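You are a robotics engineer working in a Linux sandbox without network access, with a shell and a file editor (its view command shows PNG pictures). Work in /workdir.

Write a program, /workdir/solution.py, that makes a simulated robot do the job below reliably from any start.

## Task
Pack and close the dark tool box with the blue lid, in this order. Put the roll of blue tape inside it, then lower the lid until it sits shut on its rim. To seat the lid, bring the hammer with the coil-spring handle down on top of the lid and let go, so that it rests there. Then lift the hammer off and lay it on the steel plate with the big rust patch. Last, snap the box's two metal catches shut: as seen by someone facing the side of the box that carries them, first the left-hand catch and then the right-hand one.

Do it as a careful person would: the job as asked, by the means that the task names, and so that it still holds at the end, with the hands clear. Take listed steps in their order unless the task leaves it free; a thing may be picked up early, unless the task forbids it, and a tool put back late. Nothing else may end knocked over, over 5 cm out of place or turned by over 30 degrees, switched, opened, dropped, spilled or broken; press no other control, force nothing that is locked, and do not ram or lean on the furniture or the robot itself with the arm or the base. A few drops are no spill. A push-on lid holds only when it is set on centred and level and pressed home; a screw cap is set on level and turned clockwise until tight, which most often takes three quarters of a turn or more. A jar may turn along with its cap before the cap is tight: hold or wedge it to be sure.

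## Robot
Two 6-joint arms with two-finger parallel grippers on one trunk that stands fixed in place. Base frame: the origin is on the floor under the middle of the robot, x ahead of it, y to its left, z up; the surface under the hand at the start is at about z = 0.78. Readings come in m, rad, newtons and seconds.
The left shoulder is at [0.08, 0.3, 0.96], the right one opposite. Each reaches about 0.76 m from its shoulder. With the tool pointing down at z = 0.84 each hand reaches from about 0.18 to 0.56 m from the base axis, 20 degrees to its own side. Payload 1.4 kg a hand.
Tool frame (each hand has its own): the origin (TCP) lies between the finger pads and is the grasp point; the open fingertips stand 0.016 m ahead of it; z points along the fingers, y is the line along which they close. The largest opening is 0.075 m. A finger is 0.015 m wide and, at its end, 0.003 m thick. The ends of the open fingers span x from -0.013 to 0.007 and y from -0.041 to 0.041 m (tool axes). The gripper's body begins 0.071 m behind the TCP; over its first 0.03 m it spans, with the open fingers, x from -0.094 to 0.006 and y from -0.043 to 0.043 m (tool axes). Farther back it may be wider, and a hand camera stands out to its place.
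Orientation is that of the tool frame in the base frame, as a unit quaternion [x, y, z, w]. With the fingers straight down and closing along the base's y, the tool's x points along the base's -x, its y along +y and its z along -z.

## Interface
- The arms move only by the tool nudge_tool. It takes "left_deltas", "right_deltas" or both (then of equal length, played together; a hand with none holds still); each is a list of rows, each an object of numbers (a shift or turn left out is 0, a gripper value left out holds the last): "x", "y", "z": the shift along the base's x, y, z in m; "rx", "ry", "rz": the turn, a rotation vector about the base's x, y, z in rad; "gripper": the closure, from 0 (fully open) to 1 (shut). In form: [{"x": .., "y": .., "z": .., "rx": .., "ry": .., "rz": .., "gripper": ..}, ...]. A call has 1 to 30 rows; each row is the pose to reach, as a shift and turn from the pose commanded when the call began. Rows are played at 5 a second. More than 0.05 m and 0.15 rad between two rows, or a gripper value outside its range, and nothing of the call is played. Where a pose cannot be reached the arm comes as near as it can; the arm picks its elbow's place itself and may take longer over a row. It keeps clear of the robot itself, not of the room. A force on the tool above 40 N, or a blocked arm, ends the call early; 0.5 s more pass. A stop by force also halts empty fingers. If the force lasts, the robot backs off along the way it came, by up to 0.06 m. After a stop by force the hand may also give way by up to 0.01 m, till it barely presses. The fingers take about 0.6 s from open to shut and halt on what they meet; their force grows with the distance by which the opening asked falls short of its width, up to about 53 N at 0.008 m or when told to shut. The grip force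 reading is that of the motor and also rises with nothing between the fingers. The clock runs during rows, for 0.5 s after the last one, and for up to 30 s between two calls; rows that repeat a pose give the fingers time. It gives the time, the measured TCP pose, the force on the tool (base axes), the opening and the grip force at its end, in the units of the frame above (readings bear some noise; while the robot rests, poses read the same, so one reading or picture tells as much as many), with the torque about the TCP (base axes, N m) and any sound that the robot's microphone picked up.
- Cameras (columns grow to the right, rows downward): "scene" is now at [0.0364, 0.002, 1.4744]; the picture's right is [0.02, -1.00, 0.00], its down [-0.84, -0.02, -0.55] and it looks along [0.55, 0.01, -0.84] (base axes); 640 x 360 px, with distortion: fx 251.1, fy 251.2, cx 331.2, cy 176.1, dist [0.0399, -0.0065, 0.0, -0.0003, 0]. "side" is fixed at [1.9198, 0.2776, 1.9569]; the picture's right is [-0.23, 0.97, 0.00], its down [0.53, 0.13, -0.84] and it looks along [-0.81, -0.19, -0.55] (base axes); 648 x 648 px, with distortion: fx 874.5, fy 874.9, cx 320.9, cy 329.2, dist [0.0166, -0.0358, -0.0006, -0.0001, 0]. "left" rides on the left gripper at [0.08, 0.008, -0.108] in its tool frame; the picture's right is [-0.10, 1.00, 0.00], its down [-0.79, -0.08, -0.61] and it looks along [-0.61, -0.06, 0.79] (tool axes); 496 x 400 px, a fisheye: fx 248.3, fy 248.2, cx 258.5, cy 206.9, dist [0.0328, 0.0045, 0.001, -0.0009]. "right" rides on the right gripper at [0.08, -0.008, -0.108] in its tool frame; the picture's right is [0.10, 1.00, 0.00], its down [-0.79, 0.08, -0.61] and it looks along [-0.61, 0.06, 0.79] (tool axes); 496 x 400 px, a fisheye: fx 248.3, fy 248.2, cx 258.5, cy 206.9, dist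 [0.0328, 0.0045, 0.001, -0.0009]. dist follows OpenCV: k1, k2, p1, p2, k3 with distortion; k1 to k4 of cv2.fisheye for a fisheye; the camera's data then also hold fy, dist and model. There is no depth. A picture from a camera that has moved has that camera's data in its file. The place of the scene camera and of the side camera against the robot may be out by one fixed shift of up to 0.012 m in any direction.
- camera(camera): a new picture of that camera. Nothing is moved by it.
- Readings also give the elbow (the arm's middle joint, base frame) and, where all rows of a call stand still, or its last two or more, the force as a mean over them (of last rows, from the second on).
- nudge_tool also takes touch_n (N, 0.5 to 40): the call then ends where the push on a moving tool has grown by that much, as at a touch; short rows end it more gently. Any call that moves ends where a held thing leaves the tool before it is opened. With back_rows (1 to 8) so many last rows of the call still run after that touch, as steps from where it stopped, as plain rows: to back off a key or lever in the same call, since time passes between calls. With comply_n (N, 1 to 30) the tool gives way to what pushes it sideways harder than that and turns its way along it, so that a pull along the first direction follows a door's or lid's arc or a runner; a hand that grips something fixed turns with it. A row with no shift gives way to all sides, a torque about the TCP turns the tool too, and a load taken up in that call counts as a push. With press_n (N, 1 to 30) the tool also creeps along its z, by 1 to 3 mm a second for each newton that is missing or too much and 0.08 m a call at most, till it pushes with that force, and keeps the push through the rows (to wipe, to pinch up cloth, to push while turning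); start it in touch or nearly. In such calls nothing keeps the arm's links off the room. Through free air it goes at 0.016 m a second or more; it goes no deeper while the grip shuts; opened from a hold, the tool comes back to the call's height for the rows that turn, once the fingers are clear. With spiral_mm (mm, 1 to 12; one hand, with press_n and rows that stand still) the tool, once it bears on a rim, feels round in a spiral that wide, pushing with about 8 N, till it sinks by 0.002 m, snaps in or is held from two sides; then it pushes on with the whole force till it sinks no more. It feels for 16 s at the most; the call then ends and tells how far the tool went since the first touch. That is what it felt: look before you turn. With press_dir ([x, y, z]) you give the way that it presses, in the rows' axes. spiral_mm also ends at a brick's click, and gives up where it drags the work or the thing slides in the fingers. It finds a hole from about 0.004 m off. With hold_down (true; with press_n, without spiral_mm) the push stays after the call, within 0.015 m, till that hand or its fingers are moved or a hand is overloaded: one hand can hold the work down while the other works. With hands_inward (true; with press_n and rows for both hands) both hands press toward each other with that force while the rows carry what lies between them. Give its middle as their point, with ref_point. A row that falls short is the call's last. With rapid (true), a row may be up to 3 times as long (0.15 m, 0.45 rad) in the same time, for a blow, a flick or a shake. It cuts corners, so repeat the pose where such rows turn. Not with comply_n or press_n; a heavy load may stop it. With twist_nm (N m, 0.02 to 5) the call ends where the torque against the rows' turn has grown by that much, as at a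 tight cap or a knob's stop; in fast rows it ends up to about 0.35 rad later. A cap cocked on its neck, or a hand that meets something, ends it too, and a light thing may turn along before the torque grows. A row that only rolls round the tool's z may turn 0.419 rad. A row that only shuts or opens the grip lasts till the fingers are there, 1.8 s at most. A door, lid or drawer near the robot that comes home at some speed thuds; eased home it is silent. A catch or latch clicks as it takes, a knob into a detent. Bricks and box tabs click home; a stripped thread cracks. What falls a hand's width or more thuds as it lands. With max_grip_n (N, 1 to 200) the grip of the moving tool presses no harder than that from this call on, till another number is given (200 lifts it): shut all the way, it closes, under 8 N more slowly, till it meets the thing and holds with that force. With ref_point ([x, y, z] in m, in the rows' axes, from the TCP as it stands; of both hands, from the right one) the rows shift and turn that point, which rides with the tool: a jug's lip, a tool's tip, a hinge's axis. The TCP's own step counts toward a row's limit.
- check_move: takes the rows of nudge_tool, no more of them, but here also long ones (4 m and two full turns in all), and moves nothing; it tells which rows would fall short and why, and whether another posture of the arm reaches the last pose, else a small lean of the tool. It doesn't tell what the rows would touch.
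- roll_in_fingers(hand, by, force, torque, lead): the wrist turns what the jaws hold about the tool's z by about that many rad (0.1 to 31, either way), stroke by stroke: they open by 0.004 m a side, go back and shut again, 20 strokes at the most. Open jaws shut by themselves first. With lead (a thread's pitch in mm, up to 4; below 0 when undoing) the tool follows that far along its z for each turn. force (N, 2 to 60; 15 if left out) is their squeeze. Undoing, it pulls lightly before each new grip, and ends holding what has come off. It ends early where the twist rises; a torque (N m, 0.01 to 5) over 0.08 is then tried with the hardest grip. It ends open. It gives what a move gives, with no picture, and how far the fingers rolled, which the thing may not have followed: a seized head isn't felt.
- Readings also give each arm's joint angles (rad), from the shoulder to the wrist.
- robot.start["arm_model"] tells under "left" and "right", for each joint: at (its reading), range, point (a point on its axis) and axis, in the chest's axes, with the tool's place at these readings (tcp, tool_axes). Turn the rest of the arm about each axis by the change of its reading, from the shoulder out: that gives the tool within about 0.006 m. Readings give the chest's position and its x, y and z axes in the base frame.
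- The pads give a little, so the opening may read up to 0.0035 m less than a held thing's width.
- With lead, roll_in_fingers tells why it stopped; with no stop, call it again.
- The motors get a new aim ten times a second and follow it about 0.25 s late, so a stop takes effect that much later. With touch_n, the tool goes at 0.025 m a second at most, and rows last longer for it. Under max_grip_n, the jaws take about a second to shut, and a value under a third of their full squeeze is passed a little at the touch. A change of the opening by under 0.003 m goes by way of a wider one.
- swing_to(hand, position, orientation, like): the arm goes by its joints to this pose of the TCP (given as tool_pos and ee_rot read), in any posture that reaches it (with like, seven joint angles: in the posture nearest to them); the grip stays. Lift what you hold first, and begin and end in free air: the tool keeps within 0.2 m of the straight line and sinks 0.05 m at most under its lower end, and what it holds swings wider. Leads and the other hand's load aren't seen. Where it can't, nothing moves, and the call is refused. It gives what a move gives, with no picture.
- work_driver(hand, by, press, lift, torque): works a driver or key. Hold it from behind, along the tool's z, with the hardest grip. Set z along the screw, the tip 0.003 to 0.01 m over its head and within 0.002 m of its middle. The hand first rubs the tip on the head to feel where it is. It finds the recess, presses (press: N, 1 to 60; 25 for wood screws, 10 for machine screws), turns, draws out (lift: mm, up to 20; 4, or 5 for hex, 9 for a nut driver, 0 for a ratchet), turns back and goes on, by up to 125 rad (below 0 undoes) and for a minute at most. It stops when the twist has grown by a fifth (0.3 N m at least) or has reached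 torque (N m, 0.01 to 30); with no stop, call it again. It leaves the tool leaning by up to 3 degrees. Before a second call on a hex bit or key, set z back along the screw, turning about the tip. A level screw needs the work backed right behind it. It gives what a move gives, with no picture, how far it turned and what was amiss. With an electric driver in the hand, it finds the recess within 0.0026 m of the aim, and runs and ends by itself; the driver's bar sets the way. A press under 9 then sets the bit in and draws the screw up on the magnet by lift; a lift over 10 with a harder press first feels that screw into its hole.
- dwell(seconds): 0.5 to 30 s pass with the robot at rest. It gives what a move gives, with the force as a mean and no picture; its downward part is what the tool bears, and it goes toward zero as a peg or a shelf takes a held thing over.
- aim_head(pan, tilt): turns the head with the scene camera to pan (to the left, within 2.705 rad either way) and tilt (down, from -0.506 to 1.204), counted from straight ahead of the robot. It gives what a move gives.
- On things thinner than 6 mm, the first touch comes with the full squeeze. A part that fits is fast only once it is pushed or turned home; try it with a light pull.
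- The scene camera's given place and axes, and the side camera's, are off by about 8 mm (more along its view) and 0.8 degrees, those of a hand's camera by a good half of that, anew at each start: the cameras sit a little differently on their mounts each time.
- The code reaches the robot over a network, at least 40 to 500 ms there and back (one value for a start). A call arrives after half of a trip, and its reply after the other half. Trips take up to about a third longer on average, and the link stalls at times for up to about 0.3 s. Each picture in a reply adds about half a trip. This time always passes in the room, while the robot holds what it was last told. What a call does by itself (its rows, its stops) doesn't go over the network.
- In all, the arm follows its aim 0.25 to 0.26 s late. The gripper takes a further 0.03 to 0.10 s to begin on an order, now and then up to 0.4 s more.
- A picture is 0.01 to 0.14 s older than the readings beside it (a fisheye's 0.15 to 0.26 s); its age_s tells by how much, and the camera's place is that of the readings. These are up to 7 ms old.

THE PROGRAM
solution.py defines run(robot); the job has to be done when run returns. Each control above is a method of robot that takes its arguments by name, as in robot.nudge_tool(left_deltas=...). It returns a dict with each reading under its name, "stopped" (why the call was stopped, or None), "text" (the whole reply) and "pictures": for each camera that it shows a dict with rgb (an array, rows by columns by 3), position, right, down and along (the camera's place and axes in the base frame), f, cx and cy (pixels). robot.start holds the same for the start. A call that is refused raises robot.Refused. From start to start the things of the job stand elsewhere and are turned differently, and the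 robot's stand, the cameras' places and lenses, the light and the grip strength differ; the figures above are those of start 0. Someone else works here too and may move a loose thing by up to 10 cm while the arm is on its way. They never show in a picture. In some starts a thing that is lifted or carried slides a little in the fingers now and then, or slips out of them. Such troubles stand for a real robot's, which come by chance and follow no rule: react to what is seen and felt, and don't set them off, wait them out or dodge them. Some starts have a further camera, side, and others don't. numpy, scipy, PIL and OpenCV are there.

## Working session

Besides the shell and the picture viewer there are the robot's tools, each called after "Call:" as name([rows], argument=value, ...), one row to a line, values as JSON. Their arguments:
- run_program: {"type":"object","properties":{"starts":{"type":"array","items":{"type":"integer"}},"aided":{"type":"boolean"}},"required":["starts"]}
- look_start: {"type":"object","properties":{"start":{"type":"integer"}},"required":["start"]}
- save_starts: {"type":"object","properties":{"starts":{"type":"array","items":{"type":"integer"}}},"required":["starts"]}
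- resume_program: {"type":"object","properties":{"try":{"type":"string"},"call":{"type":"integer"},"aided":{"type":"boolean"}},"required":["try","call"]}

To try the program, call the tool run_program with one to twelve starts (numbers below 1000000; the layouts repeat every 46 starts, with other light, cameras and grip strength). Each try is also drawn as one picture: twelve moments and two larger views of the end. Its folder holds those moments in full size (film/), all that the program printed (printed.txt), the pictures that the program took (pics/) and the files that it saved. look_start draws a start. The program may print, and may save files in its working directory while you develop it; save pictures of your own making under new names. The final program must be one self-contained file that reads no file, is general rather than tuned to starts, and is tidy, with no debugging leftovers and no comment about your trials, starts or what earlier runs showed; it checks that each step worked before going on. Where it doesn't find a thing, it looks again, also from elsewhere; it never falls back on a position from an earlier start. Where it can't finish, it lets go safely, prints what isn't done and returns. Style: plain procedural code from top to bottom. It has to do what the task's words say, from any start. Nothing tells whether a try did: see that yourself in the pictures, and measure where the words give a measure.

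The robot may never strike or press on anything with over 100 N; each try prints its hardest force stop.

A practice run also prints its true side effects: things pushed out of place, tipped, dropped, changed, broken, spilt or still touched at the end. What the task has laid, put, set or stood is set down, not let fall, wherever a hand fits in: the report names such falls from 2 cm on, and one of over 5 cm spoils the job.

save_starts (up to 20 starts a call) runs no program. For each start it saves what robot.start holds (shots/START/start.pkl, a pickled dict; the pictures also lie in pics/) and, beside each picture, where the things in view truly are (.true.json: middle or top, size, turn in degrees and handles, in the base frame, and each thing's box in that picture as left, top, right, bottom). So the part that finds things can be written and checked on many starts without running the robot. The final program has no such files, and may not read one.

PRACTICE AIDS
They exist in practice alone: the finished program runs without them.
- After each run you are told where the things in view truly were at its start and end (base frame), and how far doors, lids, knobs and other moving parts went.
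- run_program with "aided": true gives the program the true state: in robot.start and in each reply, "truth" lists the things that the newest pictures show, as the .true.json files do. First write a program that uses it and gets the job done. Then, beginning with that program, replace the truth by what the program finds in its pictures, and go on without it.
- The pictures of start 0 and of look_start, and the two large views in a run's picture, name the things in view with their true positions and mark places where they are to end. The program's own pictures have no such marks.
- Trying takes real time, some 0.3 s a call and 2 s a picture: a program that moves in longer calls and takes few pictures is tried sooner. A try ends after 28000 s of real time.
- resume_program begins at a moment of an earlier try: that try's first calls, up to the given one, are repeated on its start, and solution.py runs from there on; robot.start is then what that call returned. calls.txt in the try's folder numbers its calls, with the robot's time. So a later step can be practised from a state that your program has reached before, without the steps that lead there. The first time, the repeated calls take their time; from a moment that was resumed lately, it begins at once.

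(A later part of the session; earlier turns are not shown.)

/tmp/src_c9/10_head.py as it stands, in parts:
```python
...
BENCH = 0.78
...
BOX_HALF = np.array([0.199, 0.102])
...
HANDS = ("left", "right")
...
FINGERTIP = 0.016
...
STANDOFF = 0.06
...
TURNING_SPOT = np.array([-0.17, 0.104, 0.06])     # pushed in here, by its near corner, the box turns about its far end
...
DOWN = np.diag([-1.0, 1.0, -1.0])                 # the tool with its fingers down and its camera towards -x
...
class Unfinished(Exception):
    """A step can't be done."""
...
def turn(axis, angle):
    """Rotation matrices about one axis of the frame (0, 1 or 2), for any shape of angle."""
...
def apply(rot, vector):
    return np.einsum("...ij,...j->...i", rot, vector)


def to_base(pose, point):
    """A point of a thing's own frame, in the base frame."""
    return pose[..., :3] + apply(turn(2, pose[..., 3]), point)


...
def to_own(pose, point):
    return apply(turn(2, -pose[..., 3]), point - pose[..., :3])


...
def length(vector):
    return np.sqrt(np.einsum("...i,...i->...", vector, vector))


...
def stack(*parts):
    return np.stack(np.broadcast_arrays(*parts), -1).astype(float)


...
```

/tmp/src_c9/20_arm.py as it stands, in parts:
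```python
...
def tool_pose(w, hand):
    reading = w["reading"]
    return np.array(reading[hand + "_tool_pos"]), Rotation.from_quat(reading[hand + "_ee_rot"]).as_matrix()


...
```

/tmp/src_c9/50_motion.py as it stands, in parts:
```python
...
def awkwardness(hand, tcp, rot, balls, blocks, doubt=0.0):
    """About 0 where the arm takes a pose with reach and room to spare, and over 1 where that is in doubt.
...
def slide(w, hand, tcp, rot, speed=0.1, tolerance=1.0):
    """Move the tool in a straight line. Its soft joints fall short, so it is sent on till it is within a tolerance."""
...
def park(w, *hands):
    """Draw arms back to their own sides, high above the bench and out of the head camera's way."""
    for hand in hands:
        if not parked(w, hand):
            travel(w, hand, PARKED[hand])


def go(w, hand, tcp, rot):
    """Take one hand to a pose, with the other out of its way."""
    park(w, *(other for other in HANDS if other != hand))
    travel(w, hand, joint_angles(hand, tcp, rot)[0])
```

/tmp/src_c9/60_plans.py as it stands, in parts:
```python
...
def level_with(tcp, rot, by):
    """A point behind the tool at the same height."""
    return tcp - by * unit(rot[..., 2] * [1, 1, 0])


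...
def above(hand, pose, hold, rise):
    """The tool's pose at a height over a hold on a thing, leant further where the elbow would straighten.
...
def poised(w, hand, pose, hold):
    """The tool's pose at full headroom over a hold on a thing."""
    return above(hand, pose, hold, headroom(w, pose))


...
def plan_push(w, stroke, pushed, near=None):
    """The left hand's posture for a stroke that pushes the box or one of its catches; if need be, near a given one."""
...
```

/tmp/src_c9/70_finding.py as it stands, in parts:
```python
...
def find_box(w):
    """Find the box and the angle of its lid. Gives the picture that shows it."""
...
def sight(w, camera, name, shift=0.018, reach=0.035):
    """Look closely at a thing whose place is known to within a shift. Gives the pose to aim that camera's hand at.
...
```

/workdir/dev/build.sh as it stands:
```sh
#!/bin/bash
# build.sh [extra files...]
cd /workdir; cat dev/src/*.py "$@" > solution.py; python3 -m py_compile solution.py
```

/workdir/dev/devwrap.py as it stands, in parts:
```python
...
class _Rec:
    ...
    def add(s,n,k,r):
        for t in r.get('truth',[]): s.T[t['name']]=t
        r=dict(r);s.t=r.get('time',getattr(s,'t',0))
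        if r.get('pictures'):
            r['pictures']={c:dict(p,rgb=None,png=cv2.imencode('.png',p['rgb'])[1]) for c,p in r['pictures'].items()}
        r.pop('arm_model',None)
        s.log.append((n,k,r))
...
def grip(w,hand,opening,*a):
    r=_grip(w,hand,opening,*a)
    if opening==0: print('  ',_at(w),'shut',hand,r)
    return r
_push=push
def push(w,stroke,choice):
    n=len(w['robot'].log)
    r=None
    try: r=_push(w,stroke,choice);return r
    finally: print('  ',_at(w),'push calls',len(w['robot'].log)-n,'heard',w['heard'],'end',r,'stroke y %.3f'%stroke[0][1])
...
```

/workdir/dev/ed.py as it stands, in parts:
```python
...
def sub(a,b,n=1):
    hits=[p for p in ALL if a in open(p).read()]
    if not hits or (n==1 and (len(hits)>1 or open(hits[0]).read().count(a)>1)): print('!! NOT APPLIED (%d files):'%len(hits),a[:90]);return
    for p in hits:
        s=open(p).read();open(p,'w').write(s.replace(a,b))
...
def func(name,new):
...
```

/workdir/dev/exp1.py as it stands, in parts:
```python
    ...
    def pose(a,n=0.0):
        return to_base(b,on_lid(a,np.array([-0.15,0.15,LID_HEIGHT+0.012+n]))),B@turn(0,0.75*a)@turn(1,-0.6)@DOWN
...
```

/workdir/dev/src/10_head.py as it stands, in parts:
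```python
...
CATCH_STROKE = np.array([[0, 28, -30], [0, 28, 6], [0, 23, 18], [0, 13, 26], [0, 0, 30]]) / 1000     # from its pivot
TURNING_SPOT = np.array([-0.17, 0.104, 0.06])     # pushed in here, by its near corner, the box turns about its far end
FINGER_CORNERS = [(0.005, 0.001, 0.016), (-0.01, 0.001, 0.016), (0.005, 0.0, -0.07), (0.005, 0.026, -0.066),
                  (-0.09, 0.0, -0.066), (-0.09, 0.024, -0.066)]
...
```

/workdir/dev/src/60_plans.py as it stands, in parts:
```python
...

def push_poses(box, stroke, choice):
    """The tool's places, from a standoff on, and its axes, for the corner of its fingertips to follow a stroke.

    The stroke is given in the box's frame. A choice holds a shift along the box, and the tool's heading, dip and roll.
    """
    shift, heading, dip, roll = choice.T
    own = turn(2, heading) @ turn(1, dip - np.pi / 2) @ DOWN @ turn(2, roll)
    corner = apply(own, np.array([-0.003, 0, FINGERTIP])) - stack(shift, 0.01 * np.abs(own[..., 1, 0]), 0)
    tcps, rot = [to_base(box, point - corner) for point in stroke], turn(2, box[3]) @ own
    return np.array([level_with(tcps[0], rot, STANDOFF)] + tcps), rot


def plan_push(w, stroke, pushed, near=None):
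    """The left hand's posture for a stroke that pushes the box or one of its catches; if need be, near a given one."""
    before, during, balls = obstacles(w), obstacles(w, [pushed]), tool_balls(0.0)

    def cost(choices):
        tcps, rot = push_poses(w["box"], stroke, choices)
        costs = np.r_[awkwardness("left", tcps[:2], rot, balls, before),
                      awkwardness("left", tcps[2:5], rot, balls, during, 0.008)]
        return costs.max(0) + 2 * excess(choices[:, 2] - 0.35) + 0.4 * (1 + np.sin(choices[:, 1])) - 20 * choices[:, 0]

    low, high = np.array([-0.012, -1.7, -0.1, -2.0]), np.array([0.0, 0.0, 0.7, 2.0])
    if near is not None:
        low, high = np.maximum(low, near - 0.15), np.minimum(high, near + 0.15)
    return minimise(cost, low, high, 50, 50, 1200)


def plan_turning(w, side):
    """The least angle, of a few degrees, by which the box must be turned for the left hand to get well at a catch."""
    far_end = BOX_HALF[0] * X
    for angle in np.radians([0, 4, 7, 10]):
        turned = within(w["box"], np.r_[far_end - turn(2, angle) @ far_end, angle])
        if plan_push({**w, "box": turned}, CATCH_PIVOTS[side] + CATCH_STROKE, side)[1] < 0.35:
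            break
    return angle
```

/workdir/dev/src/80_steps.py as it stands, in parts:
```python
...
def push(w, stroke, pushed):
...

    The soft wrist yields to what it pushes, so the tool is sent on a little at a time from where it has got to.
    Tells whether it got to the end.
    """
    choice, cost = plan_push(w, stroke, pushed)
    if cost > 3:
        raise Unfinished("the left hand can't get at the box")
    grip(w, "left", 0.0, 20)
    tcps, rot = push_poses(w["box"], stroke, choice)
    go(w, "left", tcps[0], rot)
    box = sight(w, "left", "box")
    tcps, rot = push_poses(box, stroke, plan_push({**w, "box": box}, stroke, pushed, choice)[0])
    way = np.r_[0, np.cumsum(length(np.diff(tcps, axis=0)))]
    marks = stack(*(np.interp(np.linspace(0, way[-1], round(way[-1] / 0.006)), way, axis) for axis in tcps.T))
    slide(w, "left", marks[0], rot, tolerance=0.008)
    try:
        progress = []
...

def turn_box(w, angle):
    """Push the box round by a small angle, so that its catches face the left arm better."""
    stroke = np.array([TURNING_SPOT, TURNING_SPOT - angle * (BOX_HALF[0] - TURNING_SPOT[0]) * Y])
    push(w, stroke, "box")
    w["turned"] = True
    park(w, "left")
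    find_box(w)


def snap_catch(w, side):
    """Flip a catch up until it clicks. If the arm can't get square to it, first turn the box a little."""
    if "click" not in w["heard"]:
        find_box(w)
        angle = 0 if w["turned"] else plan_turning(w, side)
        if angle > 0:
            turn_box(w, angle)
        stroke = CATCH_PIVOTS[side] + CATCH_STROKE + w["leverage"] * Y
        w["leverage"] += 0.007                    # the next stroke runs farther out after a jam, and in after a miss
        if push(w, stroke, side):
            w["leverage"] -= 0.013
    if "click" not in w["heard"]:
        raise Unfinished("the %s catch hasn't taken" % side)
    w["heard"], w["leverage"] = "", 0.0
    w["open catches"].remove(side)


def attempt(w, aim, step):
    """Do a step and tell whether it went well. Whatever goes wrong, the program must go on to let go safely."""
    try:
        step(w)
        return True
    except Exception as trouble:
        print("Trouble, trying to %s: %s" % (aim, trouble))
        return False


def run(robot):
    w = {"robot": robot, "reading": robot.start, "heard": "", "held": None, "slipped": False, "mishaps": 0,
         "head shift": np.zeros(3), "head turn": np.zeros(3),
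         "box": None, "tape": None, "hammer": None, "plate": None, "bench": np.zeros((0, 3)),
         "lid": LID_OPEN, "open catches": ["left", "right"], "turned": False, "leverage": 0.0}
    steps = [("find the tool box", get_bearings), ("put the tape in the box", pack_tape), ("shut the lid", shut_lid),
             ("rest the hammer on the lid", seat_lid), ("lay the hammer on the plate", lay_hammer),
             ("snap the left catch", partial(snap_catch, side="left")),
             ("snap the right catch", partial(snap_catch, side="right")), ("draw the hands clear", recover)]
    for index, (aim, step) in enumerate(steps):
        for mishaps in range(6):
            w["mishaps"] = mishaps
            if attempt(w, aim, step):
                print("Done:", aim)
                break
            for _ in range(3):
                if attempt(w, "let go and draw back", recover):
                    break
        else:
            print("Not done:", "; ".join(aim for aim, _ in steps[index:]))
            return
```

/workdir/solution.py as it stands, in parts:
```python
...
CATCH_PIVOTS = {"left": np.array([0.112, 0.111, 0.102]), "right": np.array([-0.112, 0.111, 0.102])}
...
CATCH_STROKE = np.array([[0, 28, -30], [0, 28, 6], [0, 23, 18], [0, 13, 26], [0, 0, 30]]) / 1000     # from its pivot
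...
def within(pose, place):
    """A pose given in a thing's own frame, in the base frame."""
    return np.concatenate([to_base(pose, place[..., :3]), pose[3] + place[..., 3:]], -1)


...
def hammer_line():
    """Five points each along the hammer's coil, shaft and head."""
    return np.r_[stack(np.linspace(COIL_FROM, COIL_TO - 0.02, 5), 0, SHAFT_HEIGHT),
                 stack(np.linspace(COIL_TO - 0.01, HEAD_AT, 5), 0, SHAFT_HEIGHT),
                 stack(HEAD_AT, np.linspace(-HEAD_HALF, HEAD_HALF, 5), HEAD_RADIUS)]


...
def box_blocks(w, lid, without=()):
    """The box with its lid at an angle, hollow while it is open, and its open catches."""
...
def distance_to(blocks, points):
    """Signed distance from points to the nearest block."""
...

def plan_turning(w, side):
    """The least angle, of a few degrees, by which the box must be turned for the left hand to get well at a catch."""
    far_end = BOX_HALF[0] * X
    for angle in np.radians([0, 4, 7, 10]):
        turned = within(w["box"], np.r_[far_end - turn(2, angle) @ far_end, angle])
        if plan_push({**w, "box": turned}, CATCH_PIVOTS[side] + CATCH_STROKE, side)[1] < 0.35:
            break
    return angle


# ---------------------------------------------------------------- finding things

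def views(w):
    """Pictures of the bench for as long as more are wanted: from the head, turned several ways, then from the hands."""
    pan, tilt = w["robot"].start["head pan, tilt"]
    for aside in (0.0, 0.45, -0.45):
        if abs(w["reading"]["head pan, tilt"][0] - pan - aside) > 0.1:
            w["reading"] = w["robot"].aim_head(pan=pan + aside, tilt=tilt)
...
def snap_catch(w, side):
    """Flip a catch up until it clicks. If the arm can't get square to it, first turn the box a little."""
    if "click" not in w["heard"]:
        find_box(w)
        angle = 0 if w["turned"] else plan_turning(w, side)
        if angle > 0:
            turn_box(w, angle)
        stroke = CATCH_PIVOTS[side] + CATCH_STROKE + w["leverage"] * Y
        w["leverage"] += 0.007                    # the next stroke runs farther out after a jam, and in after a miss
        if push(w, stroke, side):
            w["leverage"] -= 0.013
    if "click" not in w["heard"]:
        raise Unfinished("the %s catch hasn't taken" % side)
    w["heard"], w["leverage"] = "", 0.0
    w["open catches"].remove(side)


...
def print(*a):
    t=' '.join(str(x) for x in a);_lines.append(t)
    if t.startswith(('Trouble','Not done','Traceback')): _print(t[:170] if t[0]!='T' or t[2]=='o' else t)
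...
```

View /workdir/runs/020_start136/film.png

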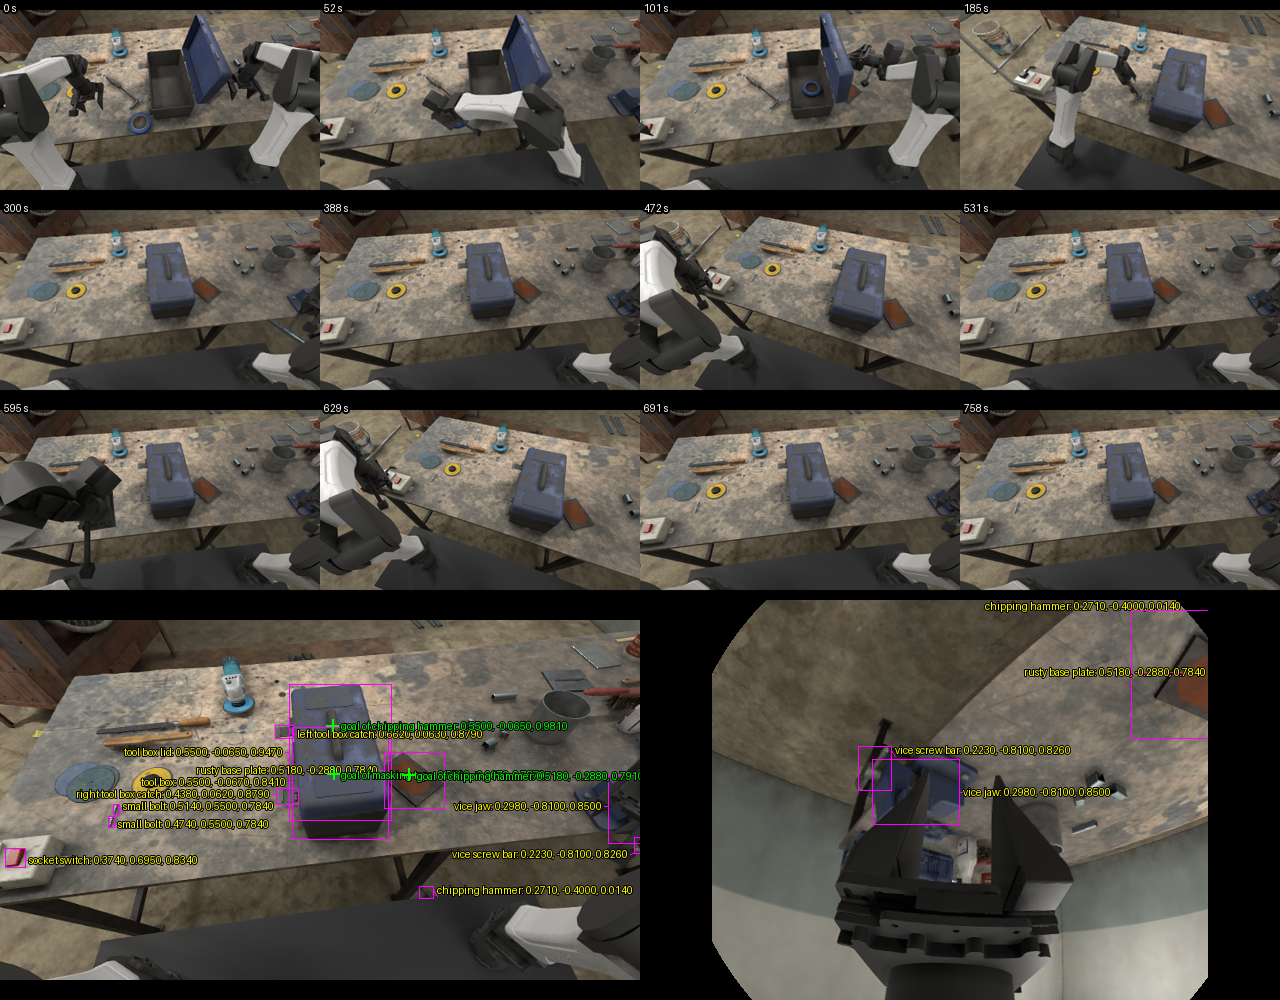

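```bash
cd /workdir && cat > /tmp/e2.py <<'EOF'
exec(open('/workdir/dev/ed.py').read())
func('push_poses','''
def push_poses(box, stroke, choice):
    """The tool's places, from a standoff on, and its axes, for the corner of its fingertips to follow a stroke.

    The stroke is given in the box's frame. A choice holds a shift along the box, and the tool's heading, dip and roll,
    all as for the side with the catches; on the hinge's side they are mirrored.
    """
    side = np.sign(stroke[0, 1])
    shift, heading, dip, roll = choice.T
    own = turn(2, side * heading) @ turn(1, dip - np.pi / 2) @ DOWN @ turn(2, side * roll)
    corner = apply(own, np.array([-0.003, 0, FINGERTIP])) - stack(shift, side * 0.01 * np.abs(own[..., 1, 0]), 0)
    tcps, rot = [to_base(box, point - corner) for point in stroke], turn(2, box[3]) @ own
    return np.array([level_with(tcps[0], rot, STANDOFF)] + tcps), rot
''')
sub('''def plan_push(w, stroke, pushed, near=None):
    """The left hand's posture for a stroke that pushes the box or one of its catches; if need be, near a given one."""
''','''def plan_push(w, hand, stroke, pushed, near=None):
    """A hand's posture for a stroke that pushes the box or one of its catches; if need be, near a given posture."""
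''')
sub('''        costs = np.r_[awkwardness("left", tcps[:2], rot, balls, before),
                      awkwardness("left", tcps[2:5], rot, balls, during, 0.008)]
''','''        costs = np.r_[awkwardness(hand, tcps[:2], rot, balls, before),
                      awkwardness(hand, tcps[2:5], rot, balls, during, 0.008)]
''')
sub('''plan_push({**w, "box": turned}, CATCH''','''plan_push({**w, "box": turned}, "left", CATCH''')
func('push','''
def push(w, hand, stroke, pushed):
    """Lead a hand's shut fingertips along a stroke at the box, till it ends, jams or brings a click.

    The soft wrist yields to what it pushes, so the tool is sent on a little at a time from where it has got to.
    Tells whether it got to the end.
    """
    choice, cost = plan_push(w, hand, stroke, pushed)
    if cost > 3:
        raise Unfinished("the %s hand can't get at the box" % hand)
    grip(w, hand, 0.0, 20)
    tcps, rot = push_poses(w["box"], stroke, choice)
    go(w, hand, tcps[0], rot)
    box = sight(w, hand, "box")
    tcps, rot = push_poses(box, stroke, plan_push({**w, "box": box}, hand, stroke, pushed, choice)[0])
    way = np.r_[0, np.cumsum(length(np.diff(tcps, axis=0)))]
    marks = stack(*(np.interp(np.linspace(0, way[-1], round(way[-1] / 0.006)), way, axis) for axis in tcps.T))
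    slide(w, hand, marks[0], rot, tolerance=0.008)
    try:
        progress = []
        while "click" not in w["heard"] and len(progress) < 30:
            gaps = length(marks - tool_pose(w, hand)[0])
            progress.append(gaps.argmin())
            if progress[-1] == len(marks) - 1:
                return True
            stalled = len(progress) > 7 and progress[-1] <= progress[-8]
            if stalled or w["reading"][hand + "_contact_force"][2] < -11 or gaps.min() > 0.035:
                break
            slide(w, hand, marks[min(progress[-1] + (2 if gaps.min() < 0.008 else 1), len(marks) - 1)], rot, 0.05)
        return False
    finally:
        outward = np.sign(stroke[0, 1]) * turn(2, box[3])[:, 1]
        slide(w, hand, level_with(tool_pose(w, hand)[0], rot, 0.05) + 0.025 * outward, rot, tolerance=0.015)
''')
func('turn_box','''
def turn_box(w, angle):
    """Push the box round its far end by a small angle: to the left with the left hand, or back with the right."""
    hand, spot = "left" if angle > 0 else "right", TURNING_SPOT * [1, np.sign(angle), 1]
    push(w, hand, np.array([spot, spot - angle * (BOX_HALF[0] - spot[0]) * Y]), "box")
    w["turned"] = True
    park(w, hand)
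    find_box(w)
''')
sub('''        if push(w, stroke, side):''','''        if push(w, "left", stroke, side):''')
sub('''def attempt(w, aim, step):''','''def put_box_back(w):
    """Where the pushing has taken the box well to one side, push it back to about where it stood."""
    def aside():
        return to_own(w["box"], w["home"][:3])[1]

    park(w, *HANDS)
    find_box(w)
    if aside() > 0.025:
        turn_box(w, (0.01 - aside()) / BOX_HALF[0])
    if aside() > 0.035:
        raise Unfinished("the box is still out of place")


def attempt(w, aim, step):''')
sub('''             ("snap the right catch", partial(snap_catch, side="right")), ("draw the hands clear", recover)]''',
'''             ("snap the right catch", partial(snap_catch, side="right")), ("leave the box in its place", put_box_back)]''')
sub('''"box": None, "tape": None,''','''"box": None, "home": None, "tape": None,''')
sub('''    park(w, "left")
''','''    w["home"] = w["box"]
    park(w, "left")
''')
EOF
python3 /tmp/e2.py; grep -n "home" dev/src/*; sed -i 's/^def push(w,stroke,choice):/def push(w,hand,stroke,choice):/; s/r=_push(w,stroke,choice)/r=_push(w,hand,stroke,choice)/' dev/devwrap.py; tail -25 dev/src/80_steps.py; tail -16 dev/src/70_finding.py
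```

```text
dev/src/70_finding.py:100:    w["home"] = w["box"]
dev/src/80_steps.py:250:        return to_own(w["box"], w["home"][:3])[1]
dev/src/80_steps.py:273:         "box": None, "home": None, "tape": None, "hammer": None, "plate": None, "bench": np.zeros((0, 3)),
        print("Trouble, trying to %s: %s" % (aim, trouble))
        return False


def run(robot):
    w = {"robot": robot, "reading": robot.start, "heard": "", "held": None, "slipped": False, "mishaps": 0,
         "head shift": np.zeros(3), "head turn": np.zeros(3),
         "box": None, "home": None, "tape": None, "hammer": None, "plate": None, "bench": np.zeros((0, 3)),
         "lid": LID_OPEN, "open catches": ["left", "right"], "turned": False, "leverage": 0.0}
    steps = [("find the tool box", get_bearings), ("put the tape in the box", pack_tape), ("shut the lid", shut_lid),
             ("rest the hammer on the lid", seat_lid), ("lay the hammer on the plate", lay_hammer),
             ("snap the left catch", partial(snap_catch, side="left")),
             ("snap the right catch", partial(snap_catch, side="right")), ("leave the box in its place", put_box_back)]
    for index, (aim, step) in enumerate(steps):
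        for mishaps in range(6):
            w["mishaps"] = mishaps
            if attempt(w, aim, step):
                print("Done:", aim)
                break
            for _ in range(3):
                if attempt(w, "let go and draw back", recover):
                    break
        else:
            print("Not done:", "; ".join(aim for aim, _ in steps[index:]))
            return
        return sight(w, "scene", name) if name == "box" else w[name]


def get_bearings(w):
    """Find the box and clear the arms away. The box's shape, and a closer look, tell how the head's camera is off."""
    find_box(w)
    park(w, *HANDS)
    pic = find_box(w)
    from_head, _, change = fit_box(pic, w["box"], w["lid"])
    go(w, "left", to_base(from_head, np.array([-0.2, 0.13, 0.2])), astride(from_head[3] - 0.4, 0.5, 0.0))
    sight(w, "left", "box", reach=0.07)
    if pic["name"] == "scene":
        w["head turn"] += change[4:] @ pic["axes"]
        w["head shift"] += 0.7 * (w["box"][:3] + HAND_BIAS * Y - from_head[:3]) - change[2] * Z
    w["home"] = w["box"]
    park(w, "left")
```

```bash
cd /workdir && cat > /tmp/e3.py <<'EOF'
exec(open('/workdir/dev/ed.py').read())
sub('''    w["home"] = w["box"]
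    park(w, "left")
''','''    park(w, "left")
''')
sub('''    w["turned"] = True
''','')
sub('''"turned": False, ''','')
sub('''        angle = 0 if w["turned"] else plan_turning(w, side)
''','''        if w["home"] is None:
            w["home"] = w["box"]
        angle = plan_turning(w, side)
''')
func('plan_turning','''
def plan_turning(w, side):
    """The least angle by which the box must be turned for the left hand to get well at a catch.

    The box is to stay clear of the hammer, and not far from the way it stood.
    """
    far_end, stroke, allowed = BOX_HALF[0] * X, CATCH_PIVOTS[side] + CATCH_STROKE, 0.0
    for angle in np.radians([0, 4, 7, 10, 13]):
        turned = {**w, "box": within(w["box"], np.r_[far_end - turn(2, angle) @ far_end, angle])}
        gap = distance_to(box_blocks(turned, 0.0), to_base(w["hammer"], hammer_line())).min()
        if gap < 0.03 or turned["box"][3] > w["home"][3] + 0.25:
            break
        allowed = angle
        if plan_push(turned, "left", stroke, side)[1] < 0.35:
            break
    return allowed
''')
EOF
python3 /tmp/e3.py; dev/build.sh; cat > dev/t_turn.py <<'EOF'
import sys,pickle,glob,numpy as np
exec(open('/workdir/solution.py').read())
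np.set_printoptions(precision=3,suppress=True,linewidth=160)
for d in sys.argv[1:]:
    notes=pickle.load(open(d+'/notes.pkl','rb'))
    last=[s for i,dd,s in notes if dd and dd[:2]==('find','plate')][-1]
    w=dict(last,home=last['box']);far=BOX_HALF[0]*X;out=[]
    for a in (0,4,7,10,13,16):
        an=np.radians(a);t={**w,'box':within(w['box'],np.r_[far-turn(2,an)@far,an])}
        gap=distance_to(box_blocks(t,0.0),to_base(w['hammer'],hammer_line())).min()
        c=plan_push(t,'left',CATCH_PIVOTS['left']+CATCH_STROKE,'left')[1]
        if a==0 and c<0.35: break
        t2={**t,'box':t['box']+[0.007,0.004,-0.008,-0.035]}
        c2=plan_push(t2,'left',CATCH_PIVOTS['left']+CATCH_STROKE,'left')[1]
        spot=TURNING_SPOT*[1,-1,1];t['open catches']=[]
        ch,c3=plan_push(t,'right',np.array([spot,spot+max(an-0.05,0.01)*0.37*Y]),'box')
        out.append('  %d: gap %.0f cost %.2f seen %.2f back %.2f %s'%(a,gap*1000,c,c2,c3,ch))
    if out: print(d,w['box'],np.degrees(plan_turning(w,'left')));print('\n'.join(out))
EOF
python3 dev/t_turn.py runs/019_start351 runs/019_start305 runs/019_start232 runs/019_start227 runs/018_* runs/016_*
```

```text
runs/019_start351 [ 0.655  0.053  0.78  -0.416] 10.0
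  0: gap 77 cost 4.44 seen 6.46 back 0.09 [-0.    -1.376  0.35  -1.214]
  4: gap 60 cost 2.66 seen 4.09 back 0.10 [ 0.    -1.487  0.35  -1.136]
  7: gap 47 cost 1.52 seen 3.04 back 0.11 [ 0.    -1.372  0.35  -1.17 ]
  10: gap 33 cost 0.70 seen 1.62 back 0.11 [ 0.    -1.396  0.349  1.572]
  13: gap 18 cost 0.43 seen 0.80 back 0.11 [ 0.    -1.293  0.348  1.579]
  16: gap 4 cost 0.34 seen 0.45 back 0.16 [ 0.    -1.14   0.35  -1.214]
runs/019_start305 [ 0.654  0.056  0.78  -0.392] 10.0
  0: gap 77 cost 3.73 seen 5.66 back 0.10 [ 0.    -1.375  0.35  -1.204]
  4: gap 59 cost 2.31 seen 3.58 back 0.11 [ 0.    -1.43   0.35  -1.159]
  7: gap 45 cost 1.19 seen 2.62 back 0.12 [-0.    -1.308  0.35  -1.183]
  10: gap 31 cost 0.58 seen 1.32 back 0.13 [-0.    -1.337  0.35  -1.214]
  13: gap 16 cost 0.39 seen 0.63 back 0.13 [ 0.    -1.232  0.35   1.543]
  16: gap 1 cost 0.31 seen 0.42 back 0.16 [-0.    -1.113  0.344  1.598]
runs/019_start232 [ 0.656 -0.095  0.78  -0.195] 13.0
  0: gap 144 cost 2.22 seen 3.79 back 0.08 [ 0.    -1.526  0.35  -1.214]
  4: gap 134 cost 0.76 seen 2.32 back 0.08 [-0.    -1.406  0.35  -1.214]
  7: gap 126 cost 0.52 seen 1.15 back 0.09 [ 0.    -1.352  0.35  -1.214]
  10: gap 117 cost 0.39 seen 0.63 back 0.13 [-0.    -1.293  0.35  -1.206]
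  13: gap 107 cost 0.31 seen 0.46 back 0.16 [-0.    -1.092  0.35  -1.214]
  16: gap 97 cost 0.26 seen 0.37 back 0.21 [ 0.    -0.885  0.35  -1.214]
runs/018_start186 [ 0.658 -0.082  0.78  -0.205] 13.0
  0: gap 115 cost 2.29 seen 3.86 back 0.08 [ 0.    -1.546  0.35  -1.214]
  4: gap 105 cost 0.80 seen 2.37 back 0.11 [-0.    -1.407  0.35  -1.214]
  7: gap 97 cost 0.52 seen 1.15 back 0.14 [ 0.    -1.241  0.35  -1.214]
  10: gap 88 cost 0.39 seen 0.63 back 0.18 [ 0.    -1.012  0.35  -1.214]
  13: gap 79 cost 0.31 seen 0.45 back 0.20 [ 0.    -1.281  0.35  -1.214]
  16: gap 70 cost 0.26 seen 0.36 back 0.20 [ 0.    -1.229  0.35  -1.214]
runs/018_start259 [ 0.661  0.053  0.78  -0.386] 10.0
  0: gap 90 cost 4.32 seen 6.43 back 0.09 [ 0.    -1.378  0.35  -1.214]
  4: gap 72 cost 2.73 seen 4.18 back 0.10 [ 0.    -1.506  0.349  1.609]
  7: gap 58 cost 1.48 seen 3.21 back 0.11 [ 0.    -1.339  0.35  -1.179]
  10: gap 44 cost 0.69 seen 1.66 back 0.11 [ 0.    -1.343  0.35   1.583]
  13: gap 29 cost 0.43 seen 0.81 back 0.12 [-0.    -1.229  0.35   1.561]
  16: gap 14 cost 0.34 seen 0.46 back 0.14 [-0.    -1.114  0.35   1.565]
```

```bash
cd /workdir && cat > dev/t_turn2.py <<'EOF'
import sys,pickle,glob,numpy as np
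exec(open('/workdir/solution.py').read())
np.set_printoptions(precision=3,suppress=True,linewidth=160)
for d in sys.argv[1:]:
    notes=pickle.load(open(d+'/notes.pkl','rb'))
    last=[s for i,dd,s in notes if dd and dd[:2]==('find','plate')][-1]
    w=dict(last,home=last['box']);print(d)
    for x in (0.08,0.11,0.14,0.17):
        for z in (0.06,0.1):
            spot=np.array([x,-0.104,z]);ch,c=plan_push(w,'right',np.array([spot,spot+0.04*Y]),'box');print('  right at',x,z,'%.2f'%c,ch)
    for cx in (-0.2,0,0.2):
      out=[]
      for a in (4,7,10,13,16,20):
        far=cx*X;an=np.radians(a);t={**w,'box':within(w['box'],np.r_[far-turn(2,an)@far,an])}
        c=plan_push(t,'left',CATCH_PIVOTS['left']+CATCH_STROKE,'left')[1]
        t2={**t,'box':t['box']+[0.007,0.004,-0.008,-0.035]}
        c2=plan_push(t2,'left',CATCH_PIVOTS['left']+CATCH_STROKE,'left')[1]
        out.append('%d: %.2f/%.2f'%(a,c,c2))
      print('  about',cx,*out,sep='  ')
EOF
python3 dev/t_turn2.py runs/019_start351 runs/019_start232
```

```text
runs/019_start351
  right at 0.08 0.06 0.10 [-0.    -1.411  0.35   1.213]
  right at 0.08 0.1 0.05 [ 0.    -1.528  0.284  1.337]
  right at 0.11 0.06 0.11 [-0.    -1.373  0.35   1.221]
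  right at 0.11 0.1 0.06 [ 0.    -1.42   0.265  1.414]
  right at 0.14 0.06 0.15 [ 0.    -1.234  0.35   1.57 ]
  right at 0.14 0.1 0.09 [-0.    -1.271  0.245  1.571]
  right at 0.17 0.06 0.23 [-0.    -1.108  0.308  1.571]
  right at 0.17 0.1 0.15 [-0.    -1.139  0.201  1.571]
  about  -0.2  4: 3.30/4.97  7: 2.71/4.16  10: 2.26/3.44  13: 1.35/2.91  16: 0.81/1.88  20: 0.44/0.97
  about  0  4: 2.94/4.44  7: 2.30/3.49  10: 1.23/2.69  13: 0.64/1.49  16: 0.42/0.77  20: 0.32/0.42
  about  0.2  4: 2.66/4.09  7: 1.52/3.03  10: 0.70/1.63  13: 0.43/0.80  16: 0.34/0.45  20: 0.26/0.34
runs/019_start232
  right at 0.08 0.06 0.19 [-0.    -1.159  0.35   1.214]
  right at 0.08 0.1 0.09 [-0.    -1.312  0.192  1.265]
  right at 0.11 0.06 0.22 [-0.    -1.165  0.35   1.214]
  right at 0.11 0.1 0.12 [-0.    -1.25   0.149  1.566]
  right at 0.14 0.06 0.30 [ 0.    -1.094  0.319  1.493]
  right at 0.14 0.1 0.19 [-0.    -1.144  0.096  1.364]
  right at 0.17 0.06 0.47 [ 0.    -0.95   0.245  1.571]
  right at 0.17 0.1 0.34 [ 0.    -1.009  0.091  1.428]
  about  -0.2  4: 0.68/1.95  7: 0.43/0.74  10: 0.32/0.45  13: 0.25/0.34  16: 0.21/0.27  20: 0.17/0.21
  about  0  4: 0.70/2.10  7: 0.46/0.87  10: 0.34/0.51  13: 0.27/0.37  16: 0.22/0.29  20: 0.18/0.23
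  about  0.2  4: 0.76/2.32  7: 0.52/1.15  10: 0.39/0.63  13: 0.31/0.46  16: 0.26/0.37  20: 0.22/0.30
```

```bash
cd /workdir && cat > /tmp/e4.py <<'EOF'
exec(open('/workdir/dev/ed.py').read())
func('plan_turning','''
def plan_turning(w):
    """The box's pose when it is turned no more than the left hand needs to get well at the far catch."""
    allowed = w["box"]
    for angle in np.radians([0, 6, 10, 15, 20]):
        turned = {**w, "box": w["box"] + [0, 0, 0, angle]}
        if distance_to(box_blocks(turned, 0.0), to_base(w["hammer"], hammer_line())).min() < 0.025:
            break
        allowed = turned["box"]
        if plan_push(turned, "left", CATCH_PIVOTS["left"] + CATCH_STROKE, "left")[1] < 0.35:
            break
    return allowed
''')
func('put_box_back','')
func('turn_box','''
def face_catches(w):
    """If the left arm can't get square to the far catch, turn the box a little about its middle, end by end."""
    find_box(w)
    if w["box aim"] is None:
        w["box aim"] = plan_turning(w)
    for hand in ("right", "left") * 2:
        spot = TURNING_SPOTS[hand]
        depth = abs(spot[1]) - abs(to_own(w["box"], to_base(w["box aim"], spot))[1])
        if depth > 0.01:
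            push(w, hand, np.array([spot, spot - np.sign(spot[1]) * (depth + 0.005) * Y]), "box")
            park(w, hand)
            find_box(w)
''')
sub('''    """Flip a catch up until it clicks. If the arm can't get square to it, first turn the box a little."""''','''    """Flip a catch up until it clicks."""''')
sub('''        if w["home"] is None:
            w["home"] = w["box"]
        angle = plan_turning(w, side)
        if angle > 0:
            turn_box(w, angle)
''','')
sub('''"home": None, ''','''"box aim": None, ''')
sub('''             ("snap the left catch", partial(snap_catch, side="left")),
             ("snap the right catch", partial(snap_catch, side="right")), ("leave the box in its place", put_box_back)]''',
'''             ("bring the catches within reach", face_catches), ("snap the left catch", partial(snap_catch, side="left")),
             ("snap the right catch", partial(snap_catch, side="right")), ("draw the hands clear", recover)]''')
sub('''TURNING_SPOT = np.array([-0.17, 0.104, 0.06])     # pushed in here, by its near corner, the box turns about its far end
''','''TURNING_SPOTS = {"left": np.array([-0.17, 0.104, 0.06]), "right": np.array([0.16, -0.104, 0.075])}      # on the box
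''')
EOF
python3 /tmp/e4.py; cat > dev/x_drop.py <<'EOF'


# dev: open the fingers early once at each kind of set-down, to try the way back from a fall
_sd=set_down;_dropped=set()
def set_down(w,pose,hold,anywhere=False):
    hand,name,_=w['held'];kind=(name,'lid' if pose[2]>BENCH+0.1 else 'plate' if w['plate'] is not None else 'other')
    if anywhere or kind in _dropped or kind==('hammer','other'): return _sd(w,pose,hold,anywhere)
    _dropped.add(kind)
    slide(w,hand,*above(hand,pose,hold,0.15 if name=='tape' else 0.06),tolerance=0.012)
    grip(w,hand,0.06)
    slide(w,hand,*poised(w,hand,pose,hold),tolerance=0.015)
    raise Unfinished('TEST DROP %s %s'%kind)
EOF
dev/build.sh dev/devwrap.py dev/x_drop.py; awk 'length>120' dev/src/*.py
```

```text
             ("bring the catches within reach", face_catches), ("snap the left catch", partial(snap_catch, side="left")),
```

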